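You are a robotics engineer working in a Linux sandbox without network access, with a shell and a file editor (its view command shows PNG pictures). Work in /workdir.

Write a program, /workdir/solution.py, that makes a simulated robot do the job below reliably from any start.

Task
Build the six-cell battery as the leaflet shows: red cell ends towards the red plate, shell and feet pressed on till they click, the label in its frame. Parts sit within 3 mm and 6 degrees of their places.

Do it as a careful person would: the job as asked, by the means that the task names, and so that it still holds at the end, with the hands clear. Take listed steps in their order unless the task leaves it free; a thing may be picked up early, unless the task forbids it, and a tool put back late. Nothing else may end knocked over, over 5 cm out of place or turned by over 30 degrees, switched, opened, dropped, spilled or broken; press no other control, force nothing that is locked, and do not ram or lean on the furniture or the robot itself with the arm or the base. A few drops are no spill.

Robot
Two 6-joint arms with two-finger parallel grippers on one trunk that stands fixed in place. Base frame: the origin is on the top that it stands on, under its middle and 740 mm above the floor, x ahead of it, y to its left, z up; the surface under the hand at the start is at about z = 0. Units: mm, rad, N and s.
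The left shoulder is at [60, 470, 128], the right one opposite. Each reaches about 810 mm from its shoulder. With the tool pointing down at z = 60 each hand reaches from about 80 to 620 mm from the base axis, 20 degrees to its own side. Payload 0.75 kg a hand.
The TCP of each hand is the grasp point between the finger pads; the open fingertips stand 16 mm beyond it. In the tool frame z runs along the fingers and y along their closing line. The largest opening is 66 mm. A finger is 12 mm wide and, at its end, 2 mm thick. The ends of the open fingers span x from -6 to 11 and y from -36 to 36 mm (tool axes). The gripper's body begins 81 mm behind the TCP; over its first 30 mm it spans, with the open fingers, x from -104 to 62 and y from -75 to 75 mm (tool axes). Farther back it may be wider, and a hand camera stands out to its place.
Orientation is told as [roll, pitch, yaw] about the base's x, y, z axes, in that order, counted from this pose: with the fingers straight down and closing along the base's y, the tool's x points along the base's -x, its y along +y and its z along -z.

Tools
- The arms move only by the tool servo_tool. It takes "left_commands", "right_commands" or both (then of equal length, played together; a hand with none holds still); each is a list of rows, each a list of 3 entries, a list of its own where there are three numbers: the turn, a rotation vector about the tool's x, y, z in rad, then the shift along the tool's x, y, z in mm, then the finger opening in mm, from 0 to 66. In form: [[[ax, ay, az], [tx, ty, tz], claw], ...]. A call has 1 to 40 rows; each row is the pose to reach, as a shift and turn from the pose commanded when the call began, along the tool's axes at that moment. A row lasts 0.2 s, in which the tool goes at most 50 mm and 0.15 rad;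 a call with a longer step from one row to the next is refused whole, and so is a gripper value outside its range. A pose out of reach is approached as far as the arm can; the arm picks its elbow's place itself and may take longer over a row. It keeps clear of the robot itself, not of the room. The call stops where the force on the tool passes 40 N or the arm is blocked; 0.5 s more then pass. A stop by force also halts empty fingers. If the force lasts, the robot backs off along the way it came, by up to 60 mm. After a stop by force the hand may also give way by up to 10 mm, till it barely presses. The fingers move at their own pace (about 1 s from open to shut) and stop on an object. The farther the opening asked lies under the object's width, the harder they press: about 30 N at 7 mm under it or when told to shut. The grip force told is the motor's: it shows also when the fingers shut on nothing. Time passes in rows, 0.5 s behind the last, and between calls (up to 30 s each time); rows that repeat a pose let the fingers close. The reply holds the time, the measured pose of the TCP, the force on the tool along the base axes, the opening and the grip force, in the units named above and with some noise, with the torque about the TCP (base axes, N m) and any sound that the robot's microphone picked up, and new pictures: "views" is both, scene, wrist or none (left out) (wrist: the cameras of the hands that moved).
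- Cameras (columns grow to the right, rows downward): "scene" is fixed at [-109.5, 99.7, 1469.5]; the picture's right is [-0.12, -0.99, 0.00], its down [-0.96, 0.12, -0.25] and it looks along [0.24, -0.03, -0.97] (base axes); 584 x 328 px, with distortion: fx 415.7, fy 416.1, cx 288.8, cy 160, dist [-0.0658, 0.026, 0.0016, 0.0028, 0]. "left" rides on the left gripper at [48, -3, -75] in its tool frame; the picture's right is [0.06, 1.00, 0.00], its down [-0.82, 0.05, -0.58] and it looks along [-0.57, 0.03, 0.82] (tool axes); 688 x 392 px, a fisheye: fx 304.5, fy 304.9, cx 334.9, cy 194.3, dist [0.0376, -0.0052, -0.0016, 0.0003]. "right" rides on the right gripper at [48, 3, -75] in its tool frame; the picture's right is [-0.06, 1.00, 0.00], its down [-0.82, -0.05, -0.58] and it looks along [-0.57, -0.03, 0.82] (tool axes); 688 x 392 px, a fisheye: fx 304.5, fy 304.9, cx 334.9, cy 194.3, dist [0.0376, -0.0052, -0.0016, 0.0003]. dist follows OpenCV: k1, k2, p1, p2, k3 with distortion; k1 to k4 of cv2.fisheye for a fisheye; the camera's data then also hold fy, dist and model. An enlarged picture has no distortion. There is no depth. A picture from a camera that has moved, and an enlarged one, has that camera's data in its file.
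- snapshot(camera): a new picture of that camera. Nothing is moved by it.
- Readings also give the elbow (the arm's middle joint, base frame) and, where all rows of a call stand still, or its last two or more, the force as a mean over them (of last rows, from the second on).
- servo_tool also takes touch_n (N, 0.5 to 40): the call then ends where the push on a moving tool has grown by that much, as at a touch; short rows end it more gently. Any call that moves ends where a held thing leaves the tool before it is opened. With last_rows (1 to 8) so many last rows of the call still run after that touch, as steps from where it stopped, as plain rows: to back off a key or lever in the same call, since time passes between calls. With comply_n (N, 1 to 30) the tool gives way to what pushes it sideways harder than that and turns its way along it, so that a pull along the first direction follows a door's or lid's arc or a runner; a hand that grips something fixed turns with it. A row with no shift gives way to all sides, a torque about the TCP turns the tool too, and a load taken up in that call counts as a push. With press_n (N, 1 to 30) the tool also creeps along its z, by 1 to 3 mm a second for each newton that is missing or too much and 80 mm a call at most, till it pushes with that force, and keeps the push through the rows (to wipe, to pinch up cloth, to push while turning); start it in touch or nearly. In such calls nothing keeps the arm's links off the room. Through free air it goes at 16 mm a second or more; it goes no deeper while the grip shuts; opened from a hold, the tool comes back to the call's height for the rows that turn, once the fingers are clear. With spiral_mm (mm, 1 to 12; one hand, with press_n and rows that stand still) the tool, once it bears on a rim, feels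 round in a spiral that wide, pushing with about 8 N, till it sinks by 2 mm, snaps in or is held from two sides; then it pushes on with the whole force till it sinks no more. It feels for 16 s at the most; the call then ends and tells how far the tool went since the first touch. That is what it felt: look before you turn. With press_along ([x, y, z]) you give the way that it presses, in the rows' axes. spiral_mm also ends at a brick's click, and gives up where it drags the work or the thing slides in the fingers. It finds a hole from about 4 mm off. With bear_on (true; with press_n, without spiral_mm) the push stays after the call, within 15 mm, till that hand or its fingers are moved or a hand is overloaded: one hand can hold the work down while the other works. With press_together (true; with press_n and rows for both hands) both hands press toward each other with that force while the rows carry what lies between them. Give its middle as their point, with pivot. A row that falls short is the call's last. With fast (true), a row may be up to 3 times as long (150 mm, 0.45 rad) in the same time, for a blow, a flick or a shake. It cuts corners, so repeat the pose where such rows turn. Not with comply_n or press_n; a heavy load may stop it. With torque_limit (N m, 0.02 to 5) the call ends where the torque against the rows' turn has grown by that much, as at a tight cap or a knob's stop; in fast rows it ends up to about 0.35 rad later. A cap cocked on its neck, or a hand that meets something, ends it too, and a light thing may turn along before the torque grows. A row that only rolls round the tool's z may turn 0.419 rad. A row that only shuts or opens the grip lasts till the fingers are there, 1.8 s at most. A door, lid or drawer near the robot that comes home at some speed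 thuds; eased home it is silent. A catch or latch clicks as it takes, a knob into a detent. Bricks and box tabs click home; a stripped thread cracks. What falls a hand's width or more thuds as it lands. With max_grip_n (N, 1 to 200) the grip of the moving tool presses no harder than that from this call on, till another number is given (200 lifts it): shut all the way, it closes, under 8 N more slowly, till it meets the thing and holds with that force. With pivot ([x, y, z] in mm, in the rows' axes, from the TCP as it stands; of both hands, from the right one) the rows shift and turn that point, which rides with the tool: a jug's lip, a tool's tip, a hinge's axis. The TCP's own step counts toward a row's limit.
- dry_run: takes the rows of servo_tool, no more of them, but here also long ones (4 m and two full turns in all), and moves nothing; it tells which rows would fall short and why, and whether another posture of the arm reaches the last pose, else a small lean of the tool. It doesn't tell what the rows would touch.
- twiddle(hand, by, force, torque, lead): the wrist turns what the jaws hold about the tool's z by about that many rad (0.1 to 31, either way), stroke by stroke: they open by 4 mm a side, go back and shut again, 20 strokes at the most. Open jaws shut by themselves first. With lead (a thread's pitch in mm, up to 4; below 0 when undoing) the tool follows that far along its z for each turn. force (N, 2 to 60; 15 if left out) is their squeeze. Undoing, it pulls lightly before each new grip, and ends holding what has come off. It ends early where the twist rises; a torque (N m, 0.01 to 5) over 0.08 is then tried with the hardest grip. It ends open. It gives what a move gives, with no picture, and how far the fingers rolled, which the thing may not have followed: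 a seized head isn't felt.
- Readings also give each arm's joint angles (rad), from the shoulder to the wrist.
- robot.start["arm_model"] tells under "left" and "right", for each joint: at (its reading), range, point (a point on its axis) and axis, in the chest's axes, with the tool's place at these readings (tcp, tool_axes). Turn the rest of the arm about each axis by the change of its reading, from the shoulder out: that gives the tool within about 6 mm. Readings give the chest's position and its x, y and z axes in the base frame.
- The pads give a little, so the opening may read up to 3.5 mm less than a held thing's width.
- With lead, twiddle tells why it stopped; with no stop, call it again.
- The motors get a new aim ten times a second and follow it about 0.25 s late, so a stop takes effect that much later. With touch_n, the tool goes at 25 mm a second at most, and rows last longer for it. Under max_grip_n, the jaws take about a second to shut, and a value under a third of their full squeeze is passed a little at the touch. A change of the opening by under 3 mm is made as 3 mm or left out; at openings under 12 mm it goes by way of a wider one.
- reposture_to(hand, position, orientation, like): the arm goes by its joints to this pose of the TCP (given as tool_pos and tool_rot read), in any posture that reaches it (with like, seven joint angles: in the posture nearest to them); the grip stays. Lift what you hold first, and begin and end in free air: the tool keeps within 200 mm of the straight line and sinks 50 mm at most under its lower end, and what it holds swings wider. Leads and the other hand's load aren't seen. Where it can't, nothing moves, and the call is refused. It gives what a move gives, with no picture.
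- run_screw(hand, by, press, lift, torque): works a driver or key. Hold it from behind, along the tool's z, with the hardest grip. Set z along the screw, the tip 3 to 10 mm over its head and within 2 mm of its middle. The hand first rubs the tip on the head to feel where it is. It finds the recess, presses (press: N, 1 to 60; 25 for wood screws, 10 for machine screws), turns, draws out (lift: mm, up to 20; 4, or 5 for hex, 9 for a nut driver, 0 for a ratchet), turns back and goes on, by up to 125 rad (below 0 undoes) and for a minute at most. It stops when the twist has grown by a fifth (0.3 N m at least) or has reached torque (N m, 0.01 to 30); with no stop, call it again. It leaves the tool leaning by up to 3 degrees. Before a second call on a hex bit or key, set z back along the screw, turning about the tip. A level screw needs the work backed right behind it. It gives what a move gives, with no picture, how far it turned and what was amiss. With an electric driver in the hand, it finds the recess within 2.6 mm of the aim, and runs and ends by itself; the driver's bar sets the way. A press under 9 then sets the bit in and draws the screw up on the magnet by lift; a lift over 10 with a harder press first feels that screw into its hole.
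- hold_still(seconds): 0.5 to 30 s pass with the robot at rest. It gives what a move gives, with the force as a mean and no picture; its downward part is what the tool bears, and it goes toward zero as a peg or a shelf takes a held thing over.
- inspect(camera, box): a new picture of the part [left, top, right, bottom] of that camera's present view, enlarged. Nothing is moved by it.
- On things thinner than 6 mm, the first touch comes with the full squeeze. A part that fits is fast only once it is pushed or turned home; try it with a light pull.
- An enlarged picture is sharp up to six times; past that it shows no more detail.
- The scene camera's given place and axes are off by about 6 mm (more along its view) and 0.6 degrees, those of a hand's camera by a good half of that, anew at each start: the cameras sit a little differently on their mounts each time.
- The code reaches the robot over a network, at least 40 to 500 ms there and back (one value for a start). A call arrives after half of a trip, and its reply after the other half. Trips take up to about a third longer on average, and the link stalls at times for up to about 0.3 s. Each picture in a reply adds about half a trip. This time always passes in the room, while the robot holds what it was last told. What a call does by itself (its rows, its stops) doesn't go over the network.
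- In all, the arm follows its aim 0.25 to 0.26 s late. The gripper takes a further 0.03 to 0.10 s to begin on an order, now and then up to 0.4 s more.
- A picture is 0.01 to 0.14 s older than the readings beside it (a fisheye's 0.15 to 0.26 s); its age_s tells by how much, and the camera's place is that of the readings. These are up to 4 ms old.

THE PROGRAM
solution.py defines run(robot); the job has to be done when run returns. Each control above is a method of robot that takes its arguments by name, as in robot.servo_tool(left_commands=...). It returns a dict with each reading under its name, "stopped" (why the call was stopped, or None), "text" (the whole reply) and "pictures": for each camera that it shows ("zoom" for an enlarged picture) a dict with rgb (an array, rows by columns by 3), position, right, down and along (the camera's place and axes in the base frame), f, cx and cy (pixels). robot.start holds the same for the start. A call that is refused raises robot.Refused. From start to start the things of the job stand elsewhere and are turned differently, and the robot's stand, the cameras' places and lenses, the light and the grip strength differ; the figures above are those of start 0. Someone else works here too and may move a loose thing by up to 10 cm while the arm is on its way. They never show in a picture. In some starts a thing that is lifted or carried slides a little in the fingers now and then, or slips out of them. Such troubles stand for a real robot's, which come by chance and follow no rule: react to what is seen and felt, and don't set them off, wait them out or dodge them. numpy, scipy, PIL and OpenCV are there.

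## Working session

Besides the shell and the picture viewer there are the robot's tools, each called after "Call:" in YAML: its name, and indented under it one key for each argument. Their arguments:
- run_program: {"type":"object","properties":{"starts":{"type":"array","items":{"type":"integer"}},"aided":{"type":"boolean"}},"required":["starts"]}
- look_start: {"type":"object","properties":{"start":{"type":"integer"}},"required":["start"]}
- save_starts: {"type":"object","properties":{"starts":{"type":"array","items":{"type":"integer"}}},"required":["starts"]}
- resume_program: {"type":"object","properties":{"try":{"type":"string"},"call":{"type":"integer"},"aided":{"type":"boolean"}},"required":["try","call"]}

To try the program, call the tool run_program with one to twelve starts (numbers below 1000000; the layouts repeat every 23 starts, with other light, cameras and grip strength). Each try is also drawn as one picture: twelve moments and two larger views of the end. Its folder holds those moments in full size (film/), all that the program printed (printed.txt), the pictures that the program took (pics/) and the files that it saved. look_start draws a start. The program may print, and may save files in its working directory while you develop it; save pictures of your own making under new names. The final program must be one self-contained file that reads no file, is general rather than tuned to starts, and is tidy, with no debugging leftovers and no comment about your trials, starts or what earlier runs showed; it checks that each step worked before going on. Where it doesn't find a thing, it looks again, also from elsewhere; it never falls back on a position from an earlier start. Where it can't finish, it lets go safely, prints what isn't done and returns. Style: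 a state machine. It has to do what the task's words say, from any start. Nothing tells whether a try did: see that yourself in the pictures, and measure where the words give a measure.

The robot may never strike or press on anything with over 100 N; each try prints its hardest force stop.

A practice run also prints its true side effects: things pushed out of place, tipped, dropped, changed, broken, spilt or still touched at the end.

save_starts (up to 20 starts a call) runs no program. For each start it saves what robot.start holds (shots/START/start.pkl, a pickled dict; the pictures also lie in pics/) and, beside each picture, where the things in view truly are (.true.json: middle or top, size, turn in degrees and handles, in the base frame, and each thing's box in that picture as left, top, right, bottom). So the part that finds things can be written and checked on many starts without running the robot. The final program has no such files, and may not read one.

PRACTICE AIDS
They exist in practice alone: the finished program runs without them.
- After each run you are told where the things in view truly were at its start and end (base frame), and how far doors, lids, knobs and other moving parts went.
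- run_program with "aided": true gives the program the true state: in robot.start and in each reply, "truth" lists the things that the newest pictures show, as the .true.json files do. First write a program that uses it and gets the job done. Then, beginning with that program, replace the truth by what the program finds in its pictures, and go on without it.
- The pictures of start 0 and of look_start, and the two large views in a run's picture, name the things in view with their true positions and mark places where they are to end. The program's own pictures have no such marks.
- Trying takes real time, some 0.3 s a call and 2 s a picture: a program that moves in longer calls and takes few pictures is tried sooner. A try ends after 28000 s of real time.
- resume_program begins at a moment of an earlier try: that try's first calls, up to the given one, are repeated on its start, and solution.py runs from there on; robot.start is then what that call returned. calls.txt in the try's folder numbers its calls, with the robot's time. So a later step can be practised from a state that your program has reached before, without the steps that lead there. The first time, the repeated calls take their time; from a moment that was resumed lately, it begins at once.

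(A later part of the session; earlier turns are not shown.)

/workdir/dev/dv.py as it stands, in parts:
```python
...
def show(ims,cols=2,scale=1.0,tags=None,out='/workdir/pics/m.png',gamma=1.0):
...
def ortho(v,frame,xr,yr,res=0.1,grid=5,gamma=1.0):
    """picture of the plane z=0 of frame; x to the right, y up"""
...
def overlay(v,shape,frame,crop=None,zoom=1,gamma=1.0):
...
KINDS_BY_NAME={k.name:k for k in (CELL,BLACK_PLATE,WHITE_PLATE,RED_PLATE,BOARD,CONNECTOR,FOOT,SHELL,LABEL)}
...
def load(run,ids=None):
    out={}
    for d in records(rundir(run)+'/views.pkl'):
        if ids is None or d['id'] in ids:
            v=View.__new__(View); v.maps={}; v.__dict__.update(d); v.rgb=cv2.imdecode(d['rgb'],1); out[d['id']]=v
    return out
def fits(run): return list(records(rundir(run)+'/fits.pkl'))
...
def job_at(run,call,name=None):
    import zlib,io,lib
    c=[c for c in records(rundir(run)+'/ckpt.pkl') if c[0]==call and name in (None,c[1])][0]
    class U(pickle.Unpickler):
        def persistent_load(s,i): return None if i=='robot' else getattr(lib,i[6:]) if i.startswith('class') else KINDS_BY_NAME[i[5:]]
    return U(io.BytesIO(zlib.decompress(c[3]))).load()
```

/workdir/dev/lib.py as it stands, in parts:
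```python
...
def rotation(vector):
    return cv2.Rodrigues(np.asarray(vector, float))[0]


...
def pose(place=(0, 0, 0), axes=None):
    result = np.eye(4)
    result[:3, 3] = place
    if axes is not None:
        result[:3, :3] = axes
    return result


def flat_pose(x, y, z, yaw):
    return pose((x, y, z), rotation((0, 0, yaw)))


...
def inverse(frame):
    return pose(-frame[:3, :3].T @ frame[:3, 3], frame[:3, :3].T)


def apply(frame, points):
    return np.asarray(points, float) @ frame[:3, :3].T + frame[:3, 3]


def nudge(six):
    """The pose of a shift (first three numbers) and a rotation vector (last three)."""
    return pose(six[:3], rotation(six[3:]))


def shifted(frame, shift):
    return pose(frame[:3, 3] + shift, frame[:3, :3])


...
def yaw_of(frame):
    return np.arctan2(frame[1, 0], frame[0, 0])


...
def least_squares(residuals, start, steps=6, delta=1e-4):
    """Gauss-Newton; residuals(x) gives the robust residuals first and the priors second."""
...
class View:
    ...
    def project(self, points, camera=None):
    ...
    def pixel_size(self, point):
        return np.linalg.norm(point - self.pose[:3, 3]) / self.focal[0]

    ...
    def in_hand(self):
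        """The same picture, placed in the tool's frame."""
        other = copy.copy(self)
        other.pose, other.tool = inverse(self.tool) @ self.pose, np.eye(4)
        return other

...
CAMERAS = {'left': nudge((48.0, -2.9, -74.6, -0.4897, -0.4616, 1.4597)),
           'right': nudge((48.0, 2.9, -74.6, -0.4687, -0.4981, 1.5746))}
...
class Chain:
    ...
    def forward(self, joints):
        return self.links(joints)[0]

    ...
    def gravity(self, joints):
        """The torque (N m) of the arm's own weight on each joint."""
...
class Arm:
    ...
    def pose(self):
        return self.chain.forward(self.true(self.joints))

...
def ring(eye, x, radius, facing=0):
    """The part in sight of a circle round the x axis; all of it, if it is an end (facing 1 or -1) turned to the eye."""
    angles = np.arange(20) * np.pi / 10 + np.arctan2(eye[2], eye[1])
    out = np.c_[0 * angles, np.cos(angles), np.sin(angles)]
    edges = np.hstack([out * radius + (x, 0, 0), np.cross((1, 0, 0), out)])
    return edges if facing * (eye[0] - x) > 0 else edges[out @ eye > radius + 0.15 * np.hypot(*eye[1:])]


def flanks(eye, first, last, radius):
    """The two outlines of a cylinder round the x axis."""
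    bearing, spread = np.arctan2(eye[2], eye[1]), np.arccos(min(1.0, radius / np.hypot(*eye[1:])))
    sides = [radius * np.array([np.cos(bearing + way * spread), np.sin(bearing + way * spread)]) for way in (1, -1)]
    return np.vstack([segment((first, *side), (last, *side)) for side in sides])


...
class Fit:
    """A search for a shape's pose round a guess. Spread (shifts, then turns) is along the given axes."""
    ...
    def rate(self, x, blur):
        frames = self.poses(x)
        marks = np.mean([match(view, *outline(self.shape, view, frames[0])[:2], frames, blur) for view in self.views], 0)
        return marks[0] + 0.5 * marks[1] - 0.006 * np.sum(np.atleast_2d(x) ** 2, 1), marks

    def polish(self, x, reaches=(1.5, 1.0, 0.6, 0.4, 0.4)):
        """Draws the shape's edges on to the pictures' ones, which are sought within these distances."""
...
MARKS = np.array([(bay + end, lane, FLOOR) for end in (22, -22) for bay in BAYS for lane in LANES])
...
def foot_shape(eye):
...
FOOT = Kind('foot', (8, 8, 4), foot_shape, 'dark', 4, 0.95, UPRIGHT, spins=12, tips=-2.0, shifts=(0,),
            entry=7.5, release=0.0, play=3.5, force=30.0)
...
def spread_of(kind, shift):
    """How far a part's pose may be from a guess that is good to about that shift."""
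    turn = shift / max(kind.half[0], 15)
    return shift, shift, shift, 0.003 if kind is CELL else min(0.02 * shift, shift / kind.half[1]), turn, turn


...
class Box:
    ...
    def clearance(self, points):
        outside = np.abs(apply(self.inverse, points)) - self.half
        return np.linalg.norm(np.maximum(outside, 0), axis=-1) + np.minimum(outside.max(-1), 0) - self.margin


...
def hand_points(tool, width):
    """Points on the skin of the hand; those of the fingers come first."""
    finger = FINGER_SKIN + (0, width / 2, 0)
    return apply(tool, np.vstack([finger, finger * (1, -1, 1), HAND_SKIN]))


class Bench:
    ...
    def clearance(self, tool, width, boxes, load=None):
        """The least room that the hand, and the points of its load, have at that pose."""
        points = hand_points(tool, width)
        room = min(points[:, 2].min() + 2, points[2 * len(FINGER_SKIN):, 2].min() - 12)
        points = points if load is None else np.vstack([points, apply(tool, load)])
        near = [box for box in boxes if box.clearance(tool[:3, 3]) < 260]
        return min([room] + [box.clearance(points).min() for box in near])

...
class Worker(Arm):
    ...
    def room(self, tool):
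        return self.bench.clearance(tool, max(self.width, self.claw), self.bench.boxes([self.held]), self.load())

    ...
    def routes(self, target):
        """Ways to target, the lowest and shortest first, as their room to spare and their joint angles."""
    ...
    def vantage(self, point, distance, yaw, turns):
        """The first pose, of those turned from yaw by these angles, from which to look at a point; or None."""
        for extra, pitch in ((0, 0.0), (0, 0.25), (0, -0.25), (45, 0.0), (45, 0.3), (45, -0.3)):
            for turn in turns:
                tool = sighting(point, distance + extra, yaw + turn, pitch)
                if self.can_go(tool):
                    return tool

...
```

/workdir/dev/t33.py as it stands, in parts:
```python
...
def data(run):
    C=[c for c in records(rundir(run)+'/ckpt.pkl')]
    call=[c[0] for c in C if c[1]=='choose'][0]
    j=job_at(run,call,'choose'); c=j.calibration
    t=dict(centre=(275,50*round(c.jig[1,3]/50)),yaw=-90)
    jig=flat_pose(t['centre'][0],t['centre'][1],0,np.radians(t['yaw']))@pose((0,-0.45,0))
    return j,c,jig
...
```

View /workdir/pics/m.png

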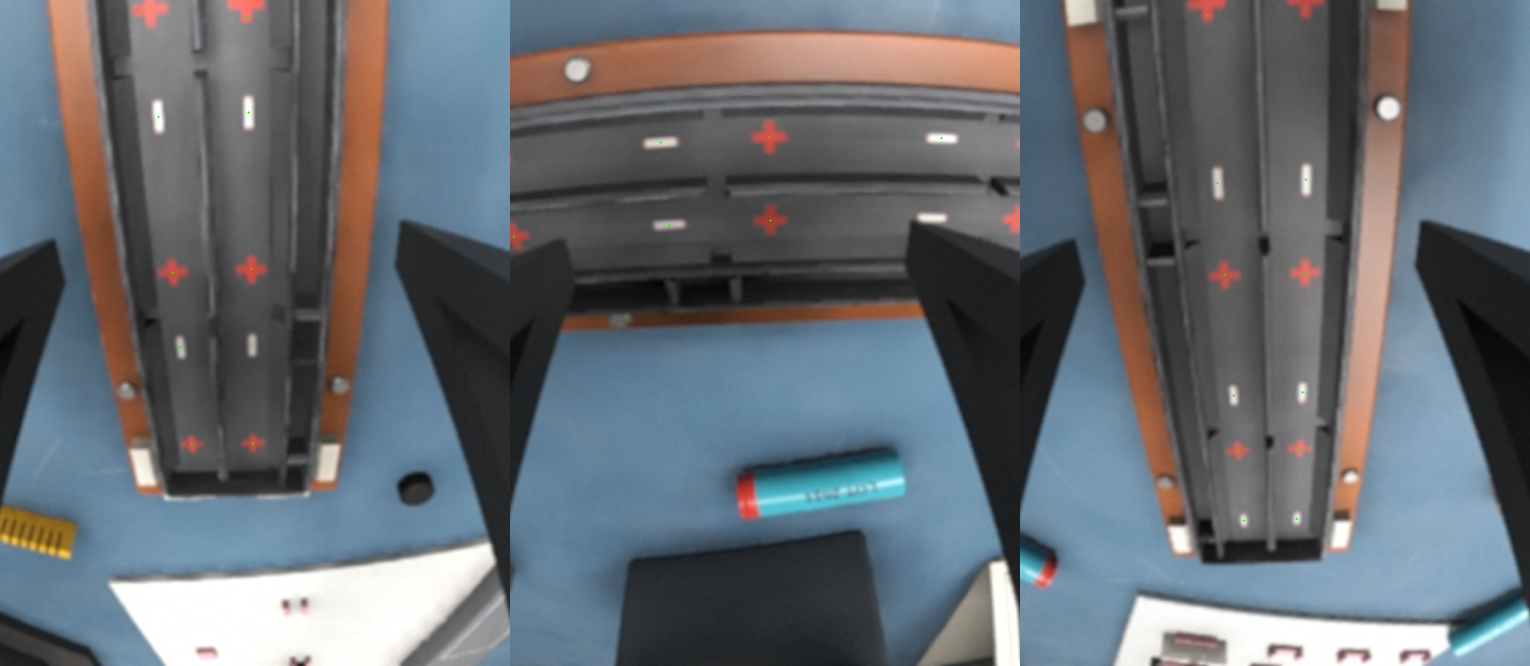

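```bash
cd /workdir; cat > dev/t35.py <<'E'
from dv import *
from scipy.optimize import least_squares as LS
from t33 import data
TERMS={'off':(6,np.array((0.02,0.01,0.015,0.05,0.04,0.04))),'gain':(6,0.006),'gain2':(6,0.002),'sag':(6,np.array([0,1,1,3,3,3])*1e-3),'base':(3,np.array([4,4,2.])),'cam':(6,np.array((2,2,2,.004,.004,.004))),'sin':(12,0.004)}
def un(x,terms):
    d={};k=0
    for t in TERMS:
        n,s=TERMS[t]
        if t in terms: d[t]=x[k:k+n]*s; k+=n
        else: d[t]=np.zeros(n)
    return d
def tool(a,q,d,g=None):
    g=a.chain.gravity(q) if g is None else g
    return shifted(a.chain.forward(q+d['off']+(d['gain']+d['gain2'])*(q-a.chain.home)+d['sag']*g+d['sin'][:6]*np.sin(q)+d['sin'][6:]*np.cos(q)),d['base'])
def cal(j,c,terms):
    n=sum(TERMS[t][0] for t in terms); G={a:[a.chain.gravity(v.joints) for v,_,_ in c.sightings[a]] for a in j.arms}; cache={}
    def res(x):
        jig=c.jig@flat_pose(x[0],x[1],0,x[2]/100); M=apply(jig,MARKS); R=[];P=[x[3:]]
        for k,a in enumerate(j.arms):
            y=x[3+k*n:3+k*n+n]; d=un(y,terms); key=(k,x[:3].tobytes(),y.tobytes())
            if key not in cache: cache[key]=np.concatenate([(v.project(M[m],tool(a,v.joints,d,g)@CAMERAS[a.side]@nudge(d['cam']))-p).ravel() for (v,m,p),g in zip(c.sightings[a],G[a])])
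            R.append(cache[key]); P+=[np.ravel(apply(CAMERAS[a.side]@nudge(d['cam']),t)-c.TIPS)/0.15 for t in c.tips[a]]
        return np.concatenate(R)/0.4,np.concatenate(P)
    x=least_squares(res,np.zeros(3+2*n),7); r=res(x)[0]*.4
    return c.jig@flat_pose(x[0],x[1],0,x[2]/100),{a.side:un(x[3+k*n:3+k*n+n],terms) for k,a in enumerate(j.arms)},np.sqrt(np.mean(np.minimum(r*r,4)))
for run in ('023_start0','023_start6','023_start9','023_start11'):
    j,c,true=data(run); A={a.side:a for a in j.arms}; F=[f for f in fits(run) if f['caller']=='fetch' and f['kind'] not in('board','upper shell')][:16]; V=load(run,{i for f in F for i in f['ids']})
    for terms in (['gain'],['base'],['base','gain2'],['base','gain'],['base','sag'],['base','sag','gain2','sin']):
        jig,D,rms=cal(j,c,['off','cam']+terms); E=[];S=[]
        for f in F:
            vs=[V[i] for i in f['ids']]; old=vs[-1].pose if not hasattr(vs[-1],'old') else vs[-1].old; vs[-1].old=old
            for v in vs: v.tool=tool(A[v.side],v.joints,D[v.side]); v.pose=v.tool@CAMERAS[v.side]@nudge(D[v.side]['cam'])
            kind=KINDS_BY_NAME[f['kind']]; g=Fit(kind.shape,vs,vs[-1].pose@inverse(old)@f['pose'],spread_of(kind,1.5)).run(300,2)
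            T=[t for t in vs[-1].truth if kind.name.split()[0] in t['name']]; p=apply(true@inverse(jig),g.pose[:3,3])
            E.append(min((p-t['centre'] for t in T),key=np.linalg.norm)); S.append(g.score)
        print(run,terms,'rms %.2f'%rms,(jig-true)[:2,3],'%.2f'%np.degrees(yaw_of(jig)-yaw_of(true)),'err rms',np.sqrt(np.mean(np.square(E),0)),'score %.3f'%np.mean(S),flush=True)
E
cd dev; time OMP_NUM_THREADS=1 python3 t35.py
```

```text
023_start0 ['gain'] rms 0.45 [ 0.1  -7.25] -1.24 err rms [1.1  1.38 1.87] score 1.041
023_start0 ['base'] rms 0.46 [ 1.39 -5.58] -1.03 err rms [0.64 0.83 1.87] score 1.045
023_start0 ['base', 'gain2'] rms 0.45 [ 1.04 -5.99] -1.08 err rms [0.74 0.91 1.76] score 1.045
023_start0 ['base', 'gain'] rms 0.45 [ 0.83 -6.3 ] -1.08 err rms [0.7  0.96 1.71] score 1.045
023_start0 ['base', 'sag'] rms 0.45 [ 0.64 -5.83] -1.07 err rms [0.66 0.95 1.98] score 1.045
023_start0 ['base', 'sag', 'gain2', 'sin'] rms 0.42 [ 0.76 -5.68] -1.03 err rms [0.72 0.84 1.72] score 1.040
023_start6 ['gain'] rms 0.34 [4.04 1.43] 0.11 err rms [0.96 1.83 1.61] score 1.038
023_start6 ['base'] rms 0.36 [1.88 0.08] -0.09 err rms [0.33 0.85 0.91] score 1.032
023_start6 ['base', 'gain2'] rms 0.33 [ 2.   -0.39] -0.13 err rms [0.32 0.96 0.88] score 1.034
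023_start6 ['base', 'gain'] rms 0.32 [ 2.75 -0.33] -0.10 err rms [0.32 1.26 0.99] score 1.033
023_start6 ['base', 'sag'] rms 0.34 [2.26 0.08] -0.09 err rms [0.32 0.95 0.72] score 1.036
023_start6 ['base', 'sag', 'gain2', 'sin'] rms 0.31 [ 2.38 -0.49] -0.09 err rms [0.31 1.12 0.9 ] score 1.032
023_start9 ['gain'] rms 0.34 [-1.36  0.65] 0.07 err rms [0.75 1.1  1.36] score 1.072
023_start9 ['base'] rms 0.35 [0.25 2.02] 0.19 err rms [0.6  0.92 1.17] score 1.073
023_start9 ['base', 'gain2'] rms 0.34 [-0.24  1.5 ] 0.14 err rms [0.65 0.96 1.16] score 1.074
023_start9 ['base', 'gain'] rms 0.33 [-0.4  1.4] 0.13 err rms [0.75 1.06 1.2 ] score 1.074
023_start9 ['base', 'sag'] rms 0.34 [-0.38  1.52] 0.12 err rms [0.56 0.88 1.32] score 1.073
023_start9 ['base', 'sag', 'gain2', 'sin'] rms 0.32 [-0.8   1.25] 0.14 err rms [0.84 1.06 1.21] score 1.071
023_start11 ['gain'] rms 0.28 [-0.37 -0.84] -0.10 err rms [0.76 1.23 1.24] score 1.068
023_start11 ['base'] rms 0.30 [ 0.6  -0.42] -0.05 err rms [0.32 0.52 1.01] score 1.069
023_start11 ['base', 'gain2'] rms 0.29 [ 0.01 -0.15] -0.03 err rms [0.4  0.87 0.91] score 1.069
023_start11 ['base', 'gain'] rms 0.28 [-0.11 -0.41] -0.09 err rms [0.53 1.07 0.94] score 1.068
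023_start11 ['base', 'sag'] rms 0.29 [0.44 0.5 ] 0.06 err rms [0.38 0.8  0.97] score 1.068
023_start11 ['base', 'sag', 'gain2', 'sin'] rms 0.28 [-0.2   0.01] -0.03 err rms [0.5  1.15 0.88] score 1.068
real	0m52.818s
user	0m51.570s
sys	0m1.061s
```

```bash
cd /workdir; for r in runs/02[0-3]*; do echo == $r; grep -v "new keys" $r/log.txt | grep -B3 -A7 "servo_tool: .*left the tool" | grep -v '!!' | cut -c1-190 | head -40; done
```

```text
== runs/020_start11
== runs/021_start11
== runs/022_start11
== runs/023_start0
    settle r [0.9 -0.5 1.8 0.2 -0.1 -0. ] #604
    settle r [-0.5 -0.3 1.5 -0. 0.2 -0.1] #609
    grip r 0 -> 14.6
      #611 servo_tool: stopped in row 2 (right hand): the held thing left the tool; the commanded pose is now the measured one
#611 t1160 cpu57 recover cell [-70. -15.]
    grip r 8.0 -> 8.1
#614 t1164 cpu57 search cell [-70. -15.]
    parts label 1.26 (462 -140), upper shell 1.12 (434 -383), foot 1.28 (351 -241), foot 1.10 (309 -453), cell 1.08 (159 86) | leaflet True
#620 t1180 cpu58 fetch cell [-70. -15.]
    plan left 0.2 at [159.7 86.3 10.9] hold [0. 0. -3.] lean 0.00 roll 0.00 
== runs/023_start11
    settle l [0.2 0.2 0.4 -0.2 -0.2 0.1] #399
    grip l 0 -> 16.9
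#401 t762 cpu42 insert cell [0. 7.]
      #402 servo_tool: stopped in row 24 (left hand): the held thing left the tool; the commanded pose is now the measured one
#402 t768 cpu42 recover cell [0. 7.]
#402 t768 cpu42 search cell [0. 7.]
    parts label 1.24 (473 107), cell 0.82 (200 524), cell 0.93 (253 566), cell 1.08 (460 417), upper shell 1.18 (362 -149), foot 1.27 (134 -132), foot 1.19 (472 -69), cell 1.03 (169 218) | l
#408 t779 cpu43 fetch cell [0. 7.]
    plan left 0.5 at [169.5 218.1 7.3] hold [0. 0. -3.] lean 0.00 roll 0.00 
    fit locate v[90] 1.19 (0.70 1.00) moved [1.2 1.5 1.4 -0. 0.8 -0.3] vs truth [-0.3 -0.5 -0.3] tilt 15
--
    settle l [-0.5 -0.9 0.5 -0.2 -0.3 0.1] #613
    settle l [-0.5 -0.5 0.3 -0.1 -0. 0. ] #617
    grip l 0 -> 57.4
      #619 servo_tool: stopped in row 8 (left hand): the held thing left the tool; the commanded pose is now the measured one
#619 t1183 cpu58 recover upper shell [0. 0.5]
#619 t1183 cpu58 search upper shell [0. 0.5]
#646 t1244 cpu61 recover upper shell [0. 0.5]
#646 t1244 cpu61 search upper shell [0. 0.5]
      #694 servo_tool: the right upper arm leant on something, up to 73 N | hardest press of base, trunk or arm so far: 72 N | stops so far: 1 | stopped in row 22 (right hand): the arm was b
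== runs/023_start6
== runs/023_start9grep: runs/021_start11/log.txt: No such file or directory
grep: runs/022_start11/log.txt: No such file or directory
```

```bash
cd /workdir; grep -E "parts " runs/023_start9/log.txt | cut -c1-520; grep -B1 -A4 "fetch white" runs/023_start9/log.txt | grep -E "fetch white|locate" | cut -c1-200; cat > dev/t36.py <<'E'
from dv import *
for run,call in (('023_start9',294),('023_start11',646)):
    j=job_at(run,call,'recover'); a=j.arms[0]; print(run,a.pose[:3,3],a.joints,a.room(a.pose))
    print({k:round(float(b.clearance(hand_points(a.pose,66)).min())) for k,b in j.bench.fixtures.items()})
    for place in [np.array([x, y, 0.0]) for y in (300, 500, 100) for x in (390, 170)]:
        for turns in ((0, 0.5, -0.5, 1.0, -1.0), (1.3, -1.3, 2.0, -2.0)):
            t=a.vantage(place,300,0,turns)
            if t is not None: print(place,t[:3,3].round(),[round(r) for r,_ in a.routes(t)])
E
cd dev;OMP_NUM_THREADS=1 python3 t36.py; cd ..; echo; for s in 0 6 9 11; do awk '/^#.* press /{k=$5} /descend|push/{l=$0} /^#/{if(p&&l){match(l,/\[[^]]*\]/); split(substr(l,RSTART+1,RLENGTH-2),a," "); printf "%s:%s%s ", pk, a[3], (l~/push/?"p":"")} p=($4=="press"); pk=$5; l=""}' runs/023_start$s/log.txt; echo; done
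```

```text
    parts label 1.24 (461 -100), black plate 0.90 (376 168) T, red plate 0.90 (377 215), red plate 0.74 (377 221) T, board 0.84 (138 -241) T, connector 0.76 (123 -360) T, cell 1.04 (109 330), cell 0.98 (163 -56), cell 1.10 (177 -149), cell 1.13 (219 80), cell 0.97 (220 366), cell 1.17 (373 -12), upper shell 1.04 (456 -388), foot 0.83 (389 169), foot 1.20 (451 -220), foot 1.19 (261 -385) | leaflet True
    parts label 1.24 (461 -100), red plate 0.90 (377 215), red plate 0.74 (377 221) T, board 0.84 (138 -241) T, connector 0.76 (123 -360) T, cell 1.04 (109 330), cell 0.98 (163 -56), cell 1.10 (177 -149), cell 1.13 (219 80), cell 0.97 (220 366), cell 1.17 (373 -12), upper shell 1.04 (456 -388), foot 1.20 (451 -220), foot 1.19 (261 -385), white plate 1.06 (376 265) | leaflet True
#141 t312 cpu25 fetch white plate [-35. -4.]
    fit locate v[51] 1.10 (0.60 0.99) moved [-1.2 0.2 2. 1.7 -1. -0.5] vs truth [-1.7 1.1 -1.2] tilt 0
#219 t442 cpu28 fetch white plate [-35. -4.]
    fit locate v[58] 0.81 (0.36 1.00) moved [2.1 4.1 0.4 -8.8 -2.9 -0.9] vs truth [-1.1 2.5 -1.2] tilt 26
#294 t604 cpu36 fetch white plate [35. -4.]
    fit locate v[75] 1.07 (0.65 0.85) moved [0.6 -1.2 0.3 -0.5 0.4 2.9] vs truth [-1.7 0.3 -1.4] tilt 0
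#316 t654 cpu39 fetch white plate [35. -4.]
    fit locate v[78] 1.09 (0.66 1.00) moved [0.5 2.8 -3.1 10.4 -3.9 -0.6] vs truth [0.3 3.4 -3.3] tilt 0
023_start9 [154.17 558.04 203.54] [-0.74 -0.78  2.28 -0.04  1.64 -2.06] 11.300954165337131
{'trunk': 424, 'flange': 490, 'left plate': 162, 'left base': 11, 'right plate': 855, 'right base': 826, 'wall': 465, 'leaflet': 358, 'stand': 375, 'dispenser': 586, 'peel bar': 592}
[390. 300.   0.] [330. 300. 205.] [7, -14, -14, 7, -11, -11, 7, -8, -9, 7, -4, -5]
[390. 300.   0.] [374. 242. 205.] [7, -14, -12, 7, -11, -10, 7, -8, -8, 7, -4, -5]
[170. 300.   0.] [110. 300. 205.] [-28, -14, -14, -28, -11, -11, -28, -8, -9, -28, -4, -5]
[170. 300.   0.] [154. 242. 205.] [-17, -14, -12, -17, -11, -10, -17, -8, -8, -17, -4, -5]
[390. 500.   0.] [330. 500. 205.] [11, -14, -14, 11, -11, -11, 11, -8, -9, 11, -4, -5]
[390. 500.   0.] [374. 442. 205.] [11, -14, -12, 11, -11, -10, 11, -8, -8, 11, -4, -5]
[170. 500.   0.] [162. 500. 213.] [-1, -14, -13, -1, -11, -11, -1, -8, -9, -1, -4, -5]
[170. 500.   0.] [154. 558. 205.] [11, -14, -14, 11, -11, -11, 11, -8, -8, 11, -4, -4]
[390. 100.   0.] [330. 100. 205.] [0, -14, -14, 0, -11, -11, 0, -8, -9, 0, -4, -5]
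[390. 100.   0.] [374. 158. 205.] [5, -14, -14, 5, -11, -11, 5, -8, -8, 5, -4, -4]
[170. 100.   0.] [110. 100. 205.] [-26, -14, -14, -26, -11, -11, -26, -8, -9, -26, -4, -5]
[170. 100.   0.] [154.  42. 205.] [-19, -14, -12, -19, -11, -10, -19, -8, -8, -19, -4, -5]
023_start11 [153.61 557.87 204.78] [-0.76 -0.8   2.29 -0.01  1.64 -2.12] 11.685723233043404
{'trunk': 423, 'flange': 491, 'left plate': 164, 'left base': 12, 'right plate': 855, 'right base': 826, 'wall': 470, 'leaflet': 346, 'stand': 350, 'dispenser': 433, 'peel bar': 438}
[390. 300.   0.] [330. 300. 205.] [7, -14, -14, 7, -11, -11, 7, -8, -9, 7, -4, -5]
[390. 300.   0.] [374. 242. 205.] [7, -14, -12, 7, -11, -10, 7, -8, -8, 7, -4, -5]
[170. 300.   0.] [110. 300. 205.] [-28, -14, -14, -28, -11, -11, -28, -8, -9, -28, -4, -5]
[170. 300.   0.] [154. 242. 205.] [-17, -14, -12, -17, -11, -10, -17, -8, -8, -17, -4, -5]
[390. 500.   0.] [330. 500. 205.] [12, -14, -14, 12, -11, -11, 12, -8, -9, 12, -4, -5]
[390. 500.   0.] [374. 442. 205.] [12, -14, -12, 12, -11, -10, 12, -8, -8, 12, -4, -5]
[170. 500.   0.] [162. 500. 213.] [-1, -14, -13, -1, -11, -11, -1, -8, -9, -1, -4, -5]
[170. 500.   0.] [154. 558. 205.] [12, -14, -14, 12, -11, -11, 12, -8, -8, 12, -4, -4]
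[390. 100.   0.] [330. 100. 205.] [0, -14, -14, 0, -11, -11, 0, -8, -9, 0, -4, -5]
[390. 100.   0.] [374. 158. 205.] [5, -14, -14, 5, -11, -11, 5, -8, -8, 5, -4, -4]
[170. 100.   0.] [110. 100. 205.] [-25, -14, -14, -25, -11, -11, -25, -8, -9, -25, -4, -5]
[170. 100.   0.] [154.  42. 205.] [-19, -14, -12, -19, -11, -10, -19, -8, -8, -19, -4, -5]

black:-0.5 white:-0.7 white:0.3 red:0.5 board:0.4 connector:0.1p cell:0.5 cell:0.6 cell:-0.1 cell:0.2 cell:-0. cell:0.p upper:-1.p foot:-1.p foot:p foot:0.1p 
black:-1.3 white:-1.5 white:-0.9 red:0.5 
black:-0.2 white:2.p white:0.2 white:-0.4 red:-0.5 board:-0.5 connector:0.7p cell:-0.6 cell:-0. cell:0.2 cell:-0. cell:-0.6 cell:-0. upper:-0.7p foot:p foot:-0.7p foot:p foot:0.3p 
black:-0.3 white:0.2 white:0.7 red:0.5 board:-0.7 connector:0.1p cell:0.4 cell:-1. cell:-0.7 cell:0.6 cell:0.1 cell:0.5 upper:1.3p 
```

```bash
cd /workdir; grep -v "new keys" runs/023_start0/log.txt | grep -v "stops so far" | awk '/fetch foot/{c++} c>=2' | cut -c1-200 | grep -vE "plan|grip r" | head -48
```

```text
#778 t1428 cpu66 fetch foot [90. 0.5]
    fit locate v[130] 1.16 (0.67 1.00) moved [0.2 0.4 2.9 -0.5 1.6 -0.2] vs truth [-8.2 -4.6 -1.4] tilt 0
    fit fetch v[130, 131] 0.98 (0.50 0.99) moved [-0.8 0.2 1.9 -1.2 -4.2 -0.8] each ['1.01', '0.99'] vs truth [-8.9 -5.1 0.5] tilt 0
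    settle r [0.3 0.7 -0.7 -0.1 0.1 -0.1] #785
    settle r [-2.1 0.4 2.8 0. 0. 0.4] #790
  !! Trouble('the fingers do not get round the foot') <- fetch take
#790 t1452 cpu67 recover foot [90. 0.5]
#792 t1456 cpu67 fetch foot [90. 0.5]
    fit locate v[132] 1.17 (0.68 1.00) moved [-3.6 -1. 1.5 -0.2 -0.9 -0.1] vs truth [-8. -4.8 -1.5] tilt 0
    fit fetch v[132, 133] 0.93 (0.46 0.99) moved [-0.7 0.2 1.5 -1.2 -7.6 -1.1] each ['1.07', '0.84'] vs truth [-8.6 -5.2 -0. ] tilt 0
  !! Trouble('the foot is not where it was') <- fetch
#797 t1465 cpu68 recover foot [90. 0.5]
#799 t1468 cpu69 fetch foot [90. 0.5]
    fit locate v[134] 1.19 (0.69 1.00) moved [0.7 0.6 0. 0.4 -0.2 0.1] vs truth [-7.9 -3.9 -1.5] tilt 0
    fit fetch v[134, 135] 0.90 (0.45 0.93) moved [-1.4 -0.7 1.8 -0.7 -1.1 -0.3] each ['0.82', '1.02'] vs truth [-8.4 -5.4 0.2] tilt 0
  !! Trouble('the foot is not where it was') <- fetch
#804 t1478 cpu69 recover foot [90. 0.5]
#806 t1482 cpu70 fetch foot [90. 0.5]
    fit locate v[136] 1.18 (0.68 1.00) moved [-0.5 -0.5 0.1 -0.2 0. -0. ] vs truth [-7.9 -4.5 -1.4] tilt 0
    fit fetch v[136, 137] 0.98 (0.52 0.95) moved [-0.7 -0.2 1.9 -0.2 -5. -0.1] each ['1.04', '0.95'] vs truth [-8.3 -5.3 0.5] tilt 0
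    settle r [0.6 0. -0. -0.1 0. -0.4] #815
    settle r [-0.1 -0. 2.9 -0.2 -0.3 0.1] #820
#822 t1507 cpu71 insert foot [90. 0.5]
    fit measure_load v[138] 0.99 (0.51 0.99) moved [0.9 -0.1 -1.5 0. 3.3 -0. ]
    settle r [0. -0.1 -0.1 -0.1 0.1 -0.2] #828
    descend [0.9 1.3 0.6] F [-0.9 -1.5 4.8] #831
#833 t1524 cpu71 check foot [90. 0.5]
    fit check v[139, 140] 1.02 (0.54 0.98) moved [1.1 0.1 2.4 0.6 -3.5 0.2] each ['1.04', '1.03'] vs truth [-2.4 -7.2 0.4] tilt 0
#837 t1529 cpu72 press foot [90. 0.5]
    settle r [0.4 -0.2 0.8 0.3 0. 0. ] #841
      #844 servo_tool: heard: snap
    descend [0.8 0.2 0.6] F [-1.3 -0.5 5.6] #844
    push 9 [0.6 0.2 0.3] F [1.1 -0.5 14.5] #845
    push 15 [0.5 0.1 0.3] F [3. 3. 23.9] #846
    push 21 [0.4 0.1 0. ] F [3.2 4.6 33.9] #847
    push 26 [0.4 0. -0.1] F [3.1 4.4 39.2] #848
  !! Trouble('stopped in row 2 (right hand): the force on the tool passed its limit at 46 N (the readings are from after the stop); the commanded pose is now the measured one') <- press press push pla
#849 t1546 cpu72 recover foot [90. 0.5]
#852 t1550 cpu72 fetch foot [90. 0.5]
    fit locate v[141] 1.19 (0.69 1.00) moved [-1.1 0.8 -2.9 0.2 2.7 0.1] vs truth [-2.5 -6.5 -1.6] tilt 0
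    fit fetch v[141, 142] 1.01 (0.54 0.98) moved [-0.5 -0.6 1.9 0.3 -5.4 0.2] each ['1.02', '1.04'] vs truth [-2.3 -7.3 0.3] tilt 0
    settle r [0.9 0. 0.7 0.2 -0. 0.2] #860
    settle r [0.3 -0.3 -0.4 -0.1 0.1 -0.3] #863
#865 t1572 cpu73 insert foot [90. 0.5]
    fit measure_load v[143] 1.13 (0.64 1.00) moved [0.7 0. -1.3 -0. 1.8 0. ]
    settle r [-0.2 0. -1.3 -0.1 0.2 0.1] #869
    descend [0.6 0.4 0.1] F [-1.3 -1. 1.1] #871
#873 t1582 cpu73 check foot [90. 0.5]
```

```bash
cd /workdir; cat > dev/t37.py <<'E'
from dv import *
I=[130,131,138,139,140,143]
V=load('023_start0',I); F=fits('023_start0'); ims=[]
for i in I:
    f=[f for f in F if i in f['ids']][-1]; v=V[i].in_hand() if f['hand'] else V[i]
    c=v.project(f['pose'][:3,3]); r=int(20/v.pixel_size(f['pose'][:3,3]))
    im=overlay(v,FOOT.shape,f['pose'],crop=r,zoom=1,gamma=.55); ims.append(cv2.resize(im,(500,500),interpolation=cv2.INTER_CUBIC))
show(ims,3,1,I)
E
cd dev; OMP_NUM_THREADS=1 python3 t37.py
```

```text
(no output)
```

View /workdir/pics/m.png

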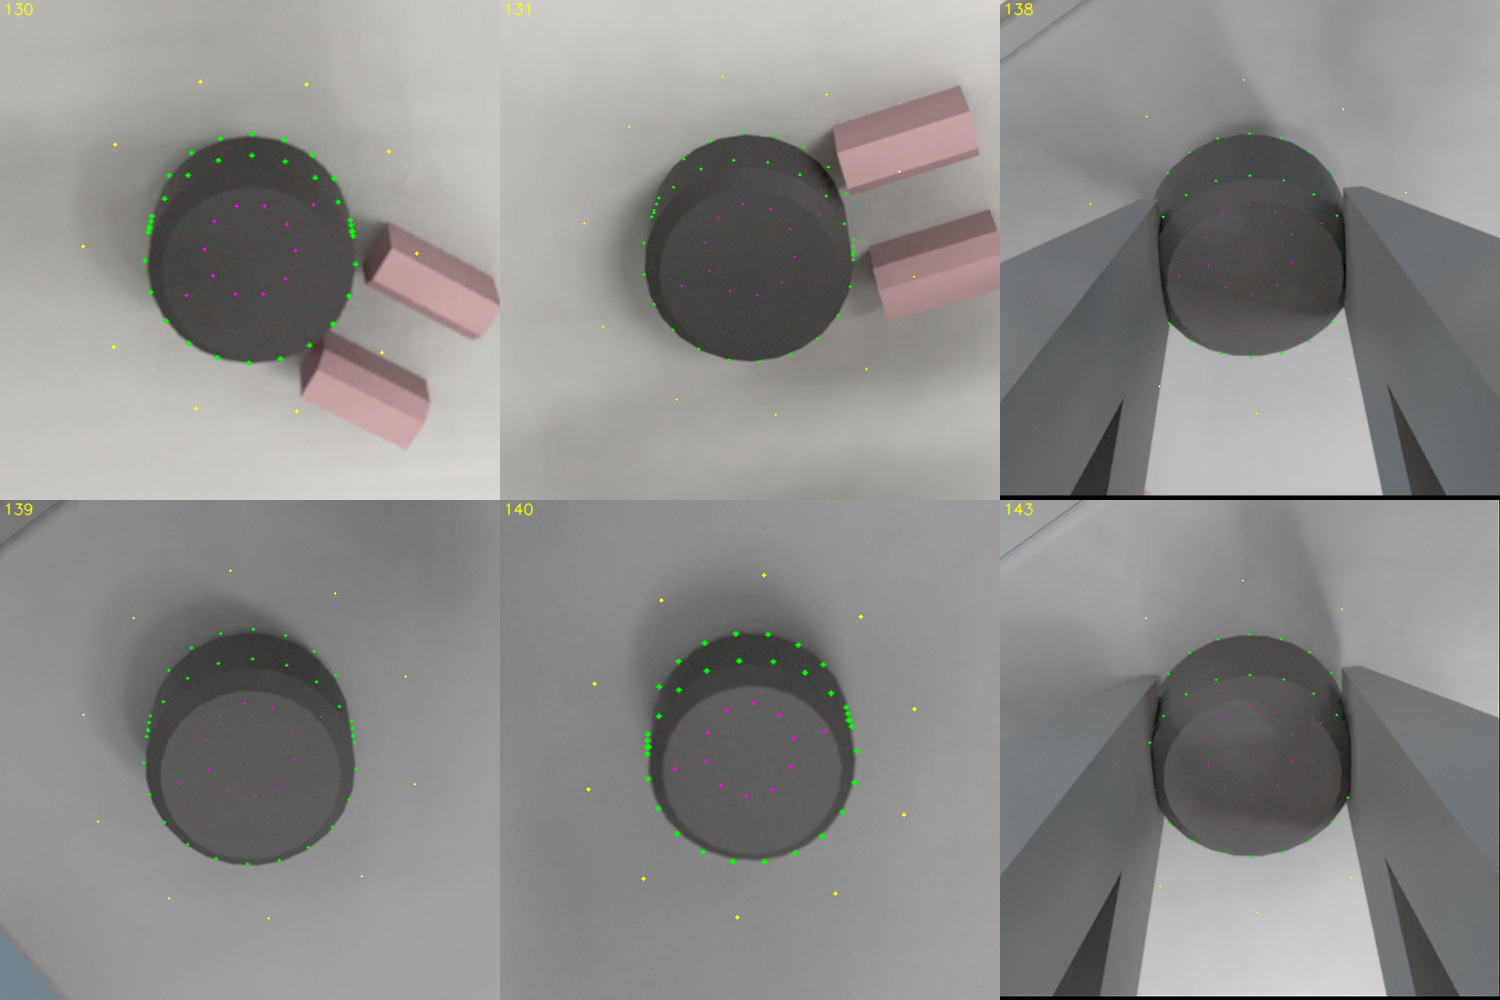

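```bash
cd /workdir; cat > dev/t38.py <<'E'
from dv import *
def mk(rt,zs,zt,rb=8,zb=-4):
    def shape(eye):
        swap=[2,0,1]; back=[1,2,0,4,5,3]; e=eye[swap]
        edges=np.vstack([ring(e,zt,rt,1),ring(e,zs,rb,1),ring(e,zb,rb,-1),flanks(e,zb,zs,rb)])[:,back]
        return edges,foot_shape(eye)[1]
    return shape
S=[]
for run in ('023_start0','023_start9'):
    F=[f for f in fits(run) if f['kind']=='foot' and f['caller'] in('fetch','check')][::2]; V=load(run,{i for f in F for i in f['ids']})
    S+=[([V[i]],flat_pose(*f['pose'][:3,3],0)) for f in F for i in f['ids']]
print(len(S))
def ev(p):
    out=[]
    for vs,P in S:
        f=Fit(mk(*p),vs,P,(1.5,1.5,3,.005,.005,.005)); x=f.polish(np.zeros(6),(1.5,1,.6,.4)); out.append((f.rate(x,.3)[1][0,0],x[2]*3))
    return np.mean(out,0)
p=np.array([6.8,2.6,4.0])
for it in range(2):
    for k in range(3):
        R=[(ev(p+np.eye(3)[k]*d),d) for d in (-.6,-.4,-.2,0,.2,.4,.6)]; b=max(R,key=lambda r:r[0][0]); p[k]+=b[1]; print(p,b[0])
E
cd dev; OMP_NUM_THREADS=1 python3 t38.py; cat > t39.py <<'E'
from dv import *
V=load('023_start11'); F=[f for f in fits('023_start11') if f['kind']=='board']; F9=[f for f in fits('023_start9') if f['kind']=='board']; V9=load('023_start9',{i for f in F9 for i in f['ids']})
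ims=[]
for f,W in ((F[1],V),(F[-1],V),(F9[1],V9),(F9[-1],V9)):
    for i in f['ids']:
        v=W[i]; P=f['pose']; s=np.sign(apply(inverse(P),v.pose[:3,3])[1])
        ims.append(ortho(v,P@pose((0,s*3,0),rotation((np.pi/2,0,0))),(-64,64),(-12,12),0.1,4,.7))
show(ims,1,1)
E
OMP_NUM_THREADS=1 python3 t39.py
```

```text
18
[6.8 2.6 4. ] [ 0.68 -0.01]
[6.8 2.8 4. ] [ 0.68 -0.27]
[6.8 2.8 4.2] [ 0.68 -0.29]
[6.8 2.8 4.2] [ 0.68 -0.29]
[6.8 2.8 4.2] [ 0.68 -0.29]
[6.8 2.8 4.2] [ 0.68 -0.29]
```

View /workdir/pics/m.png

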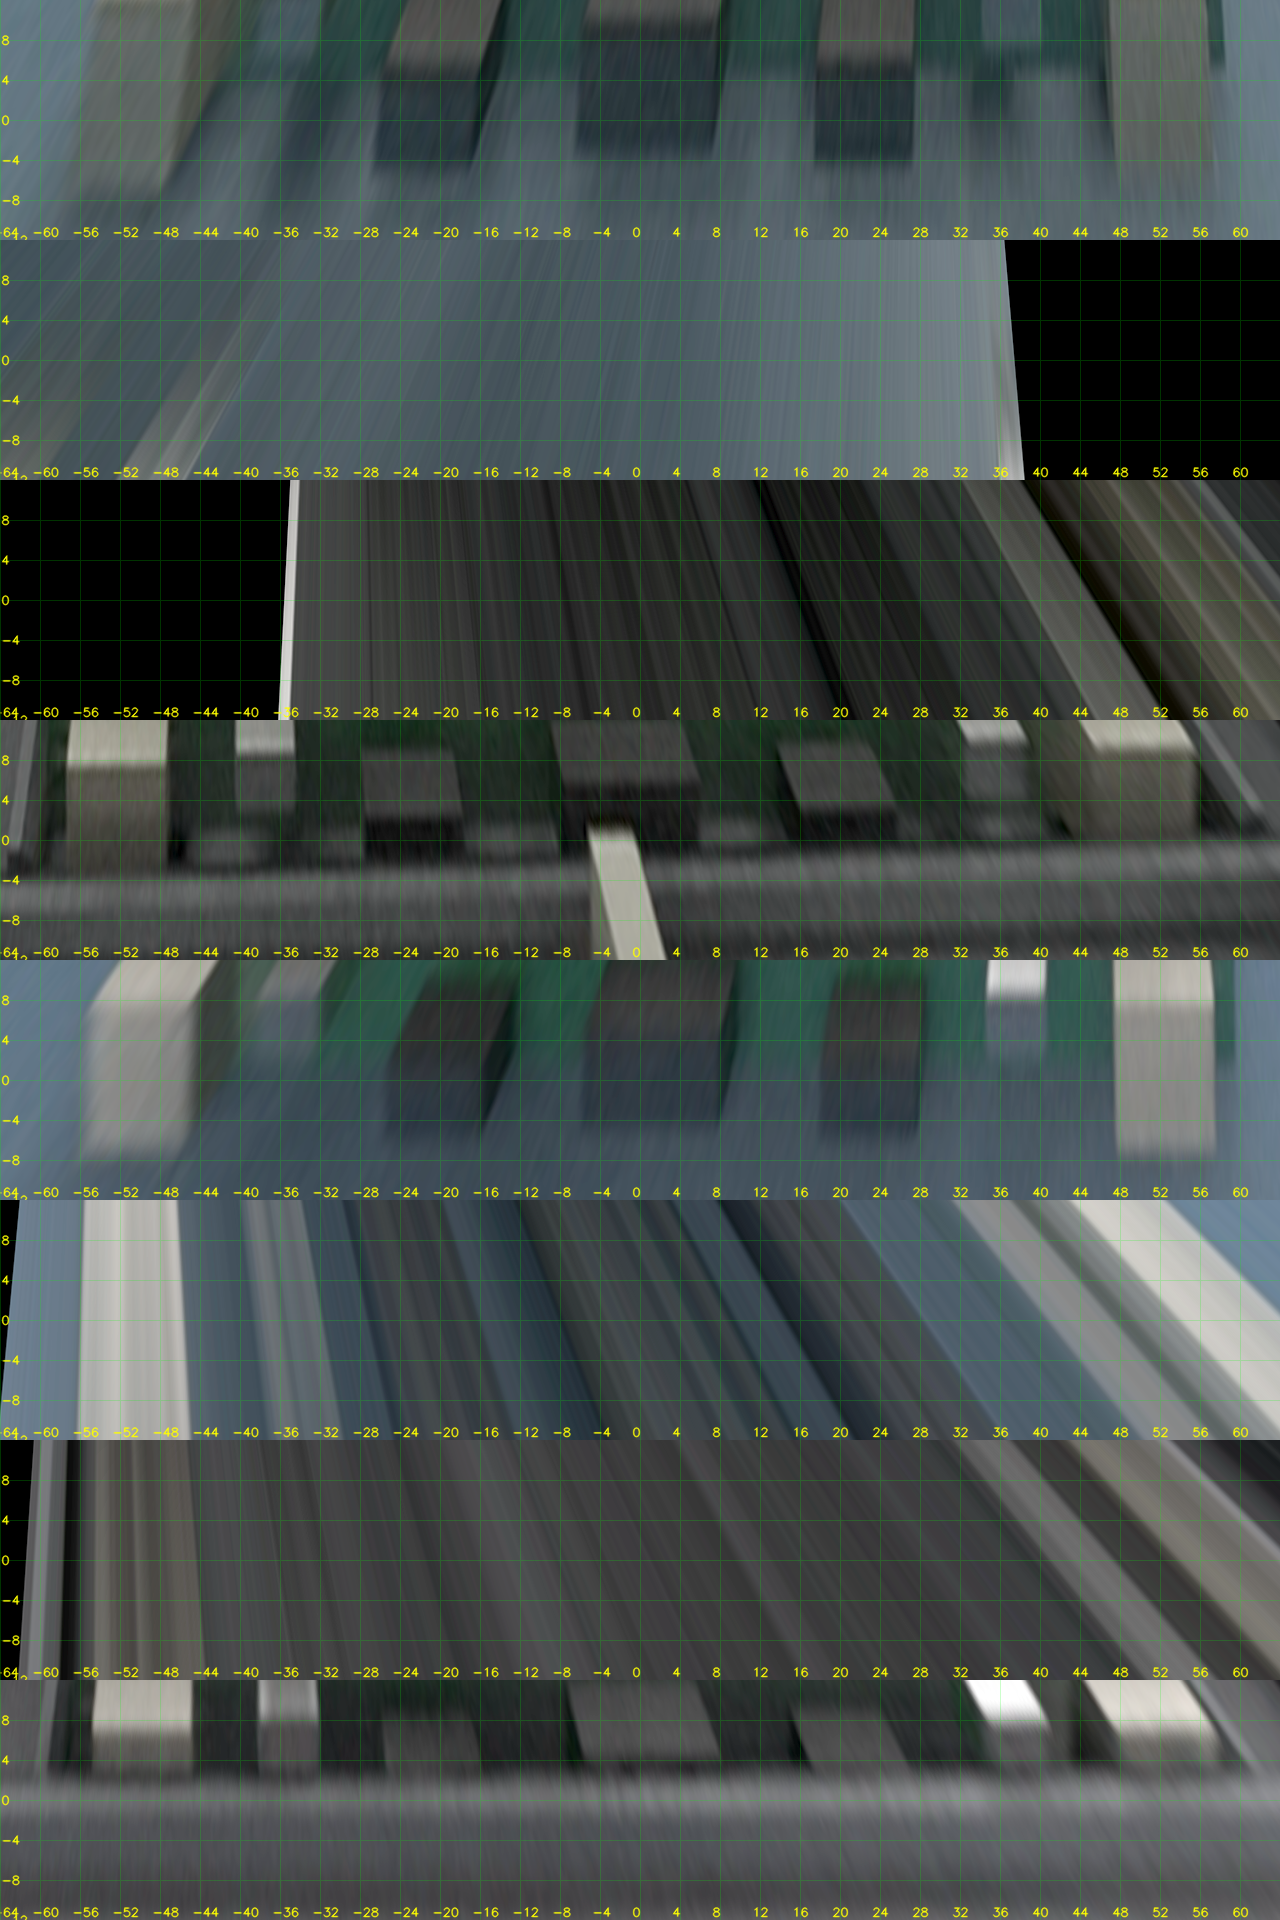

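```bash
cd /workdir; for s in 0 6 9 11; do awk '/^#/{st=$4; k=$5; if(st=="insert")printf "\n%s:",k} st=="insert"&&/descend/{match($0,/\[[^]]*\]/); split(substr($0,RSTART+1,RLENGTH-2),a," "); printf " %s", a[3]} st=="check"&&/fit/{match($0,/moved \[[^]]*\]/); printf " | %s |", substr($0,RSTART+6,RLENGTH-6)} st=="press"&&/descend|push/{match($0,/\[[^]]*\]/); split(substr($0,RSTART+1,RLENGTH-2),a," "); printf " %s", a[3]}' runs/023_start$s/log.txt; done | grep -v '^$' | sort -s -k1,1 | cut -c1-130
```

```text
black: -0.3 | [0.6 0.4 -0.7 1.8 -0.2 0.2] | -0.5
black: -0.7 | [0.6 0.7 -0.9 1.6 -0.2 -0.1] | -1.3
black: -0.7 | [0.5 0.6 -0.3 1.5 0.3 -0. ] | -0.2
black: 0.5 | [0.3 0.4 0.1 2. 0.6 0.1] | -0.3
board: 0.3 | [0.4 0.1 -1.3 0.2 0.9 0.3] | 0.4
board: -0.2 | [-1.9 -0.1 0.2 0.4 0.4 0. ] | -0.5
board: -0.1 | [0.1 -0.4 -2.1 0.1 0.7 -0.3] | -0.7
cell: -0.2 0.9 | [-0.6 0.4 0.4 -0. 0.7 0.1] | 0.5
cell: 0.6 -0.1 | [-0.1 0.4 0.9 -0. 0.8 -0.1] | 0.6
cell: 0.5 0.4 | [-1.3 0.6 -0.1 -0. -1.7 0. ] | -0.1
cell: 0.5 -0.8 | [1. -0.1 0.8 -0. -2.6 0.2] | 0.2
cell: -2.4 -1.3 | [-0.7 0.4 1.8 0. 2.8 0.3] | -0.
cell: -0.4 0.6 | [-0.3 -0. 0.1 0. 1.3 0.2] | 10.7 0.
cell: 0.5 0.3 | [-0.1 -0.5 0.5 0. -2.1 0.4] | -0.6
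cell: -0.1 0.5 | [0.3 0.7 1.6 0. -1.5 0.2] | -0.
cell: -1.6 -0.9 | [0.2 0.3 0.6 -0. 0.2 -0.1] | 0.2
cell: 0.2 0.6 | [0.2 0.3 0.8 0. 0.2 -0.5] | -0.
cell: -2.1 -0. | [-0. -0.3 1.5 -0. -1.4 -0.2] | -0.6
cell: 0.6 1.3 | [-0.6 0.2 1.1 -0. 0.3 -0.4] | -0.
cell: 0.4 0.7 | [-0.5 -0.1 -0.1 0. -1.4 0.1] | 0.4
cell: 0.4 0.6 | [-0.8 1.2 0.3 -0. 1.5 0.1] | -1.
cell:
cell: -0.9 -0.2 | [-0.9 0.3 0.3 -0. 1.1 0.3] | -0.7
cell: -0.2 -0.6 | [-0.2 0.5 -1.8 0. -1.9 0. ] | 0.6
cell: -0.1 0. | [-0.6 0.3 1.4 0. 0.6 0.2] | 0.1
cell: -0.1 0.7 | [-0.9 0.1 0.8 -0. 1.6 0.3] | 0.5
connector: 3.6 | [0.6 0.1 5.7 2.7 -0.4 0.2] | 5. 3.2 1.8 1.2 0.8 0.1
connector: 2.2 | [-0.1 0.7 4.6 2.8 -0.4 -0.1] | 2.4 1.8 0.7
connector: 1.8 | [0.9 0.9 3.3 3.8 -0.8 -0.2] | 5.2 2.5 0.1
foot: 1.9 | [0.3 0.7 1.3 0.2 -1.4 0.1] | 0.6 0.3 -0.7 -0.9 -0.9 -1. -1.
foot: 0.6 | [1.1 0.1 2.4 0.6 -3.5 0.2] | 0.6 0.3 0.3 0. -0.1 
foot: 0.1 | [0.4 -0.1 0.8 0.3 -2.8 0.1] | 0.8 0.4 0.3 0.2 0.1 0.1 0.1
foot: -0.1 | [-0.5 0. 1.4 0.1 -3.3 0.1] | 0.5 0.2 -0.8 -0.9 -0.9 
foot: -1. | [-0.2 -0.1 -0.2 0.2 -5.3 0.1] | 0.2 -0.7 -0.6 -0.7 -0.7 -0.7 -0.7
foot: 0.8 | [-0.6 0.2 3.1 0.9 -7.1 0.6] | 1.5 1.4 0.5 0.3 0.3 
foot: 0.5 | [-0.5 0.8 1.3 0.9 -5. 0.4] | 0.6 0.5 0.4 0.3 0.3 0.3 0.3
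red: -0.2 | [-1. -0.5 0.3 -1.2 1.6 0. ] | 0.5
red: -0.1 | [-0.2 -0.2 -0.2 -0.9 0.8 0.1] | 0.5
red: -0.2 | [-1. -0.3 0.1 -2.3 -0.6 0.1] | -0.5
red: -1.5 | [-0.4 0.1 -1. -2.5 -1.1 -0.1] | 0.5
upper: 0.7 | [0.2 0.1 0.7 0.7 0.6 0.1] | 1.2 0.8 0.9 -0. -0.1 -0.1 -0.1 0.7 0.3 0.1 0. 0. -0.1 0. 0.2 -0.8 -0.9 -0.9 -1. -1.1 -1.
upper: 1.1 | [-0.1 -0.1 0.8 0.9 0.4 0.1] | 1.3 1.1 0. 0. 0. 0. -0.1 0.2 0.1 0.1 -0. -0. -0. 0.1 0.4 -0.6 -0.6 -0.6 -0.7 -0.7 -0.7
upper: 0.9 | [0.1 0.9 1.3 0.3 0.2 0. ] | 2.7 2.7 2.4 1.3 1.3 1.3 1.3
white: -0.7 | [-0.8 -0.4 2.9 -1.1 3.9 0.2] | -0.7
white: 7.1 0.9 | [0.8 0.7 -0.4 0.7 0.1 0.1] | 0.3
white: 3.8 | [0.2 -0.3 0.7 0.4 2.2 -0.2] | -1.5
white: -0.7 | [-0.8 -0.3 -0.1 -1. 1.5 0.3] | -0.9
white: 13. 6. 3.5 | [-1.5 -0.1 3.9 0.9 13.8 -2.7] | 4.7 4.1 3.8 3.5 3. 2.8 2.
white: 0.8 | [0. 0.3 -0.6 0.5 -0.6 0.1] | 0.2
white: 0.9 | [-0.4 0.5 -0.5 0. -1. 0.2] | -0.4
white: 0.2 | [0. -0.2 -0.2 1.7 1.2 0.3] | 0.2
white: -1.4 | [-0.9 0.5 -0.1 1.9 -0.3 -0. ] | 0.7
```

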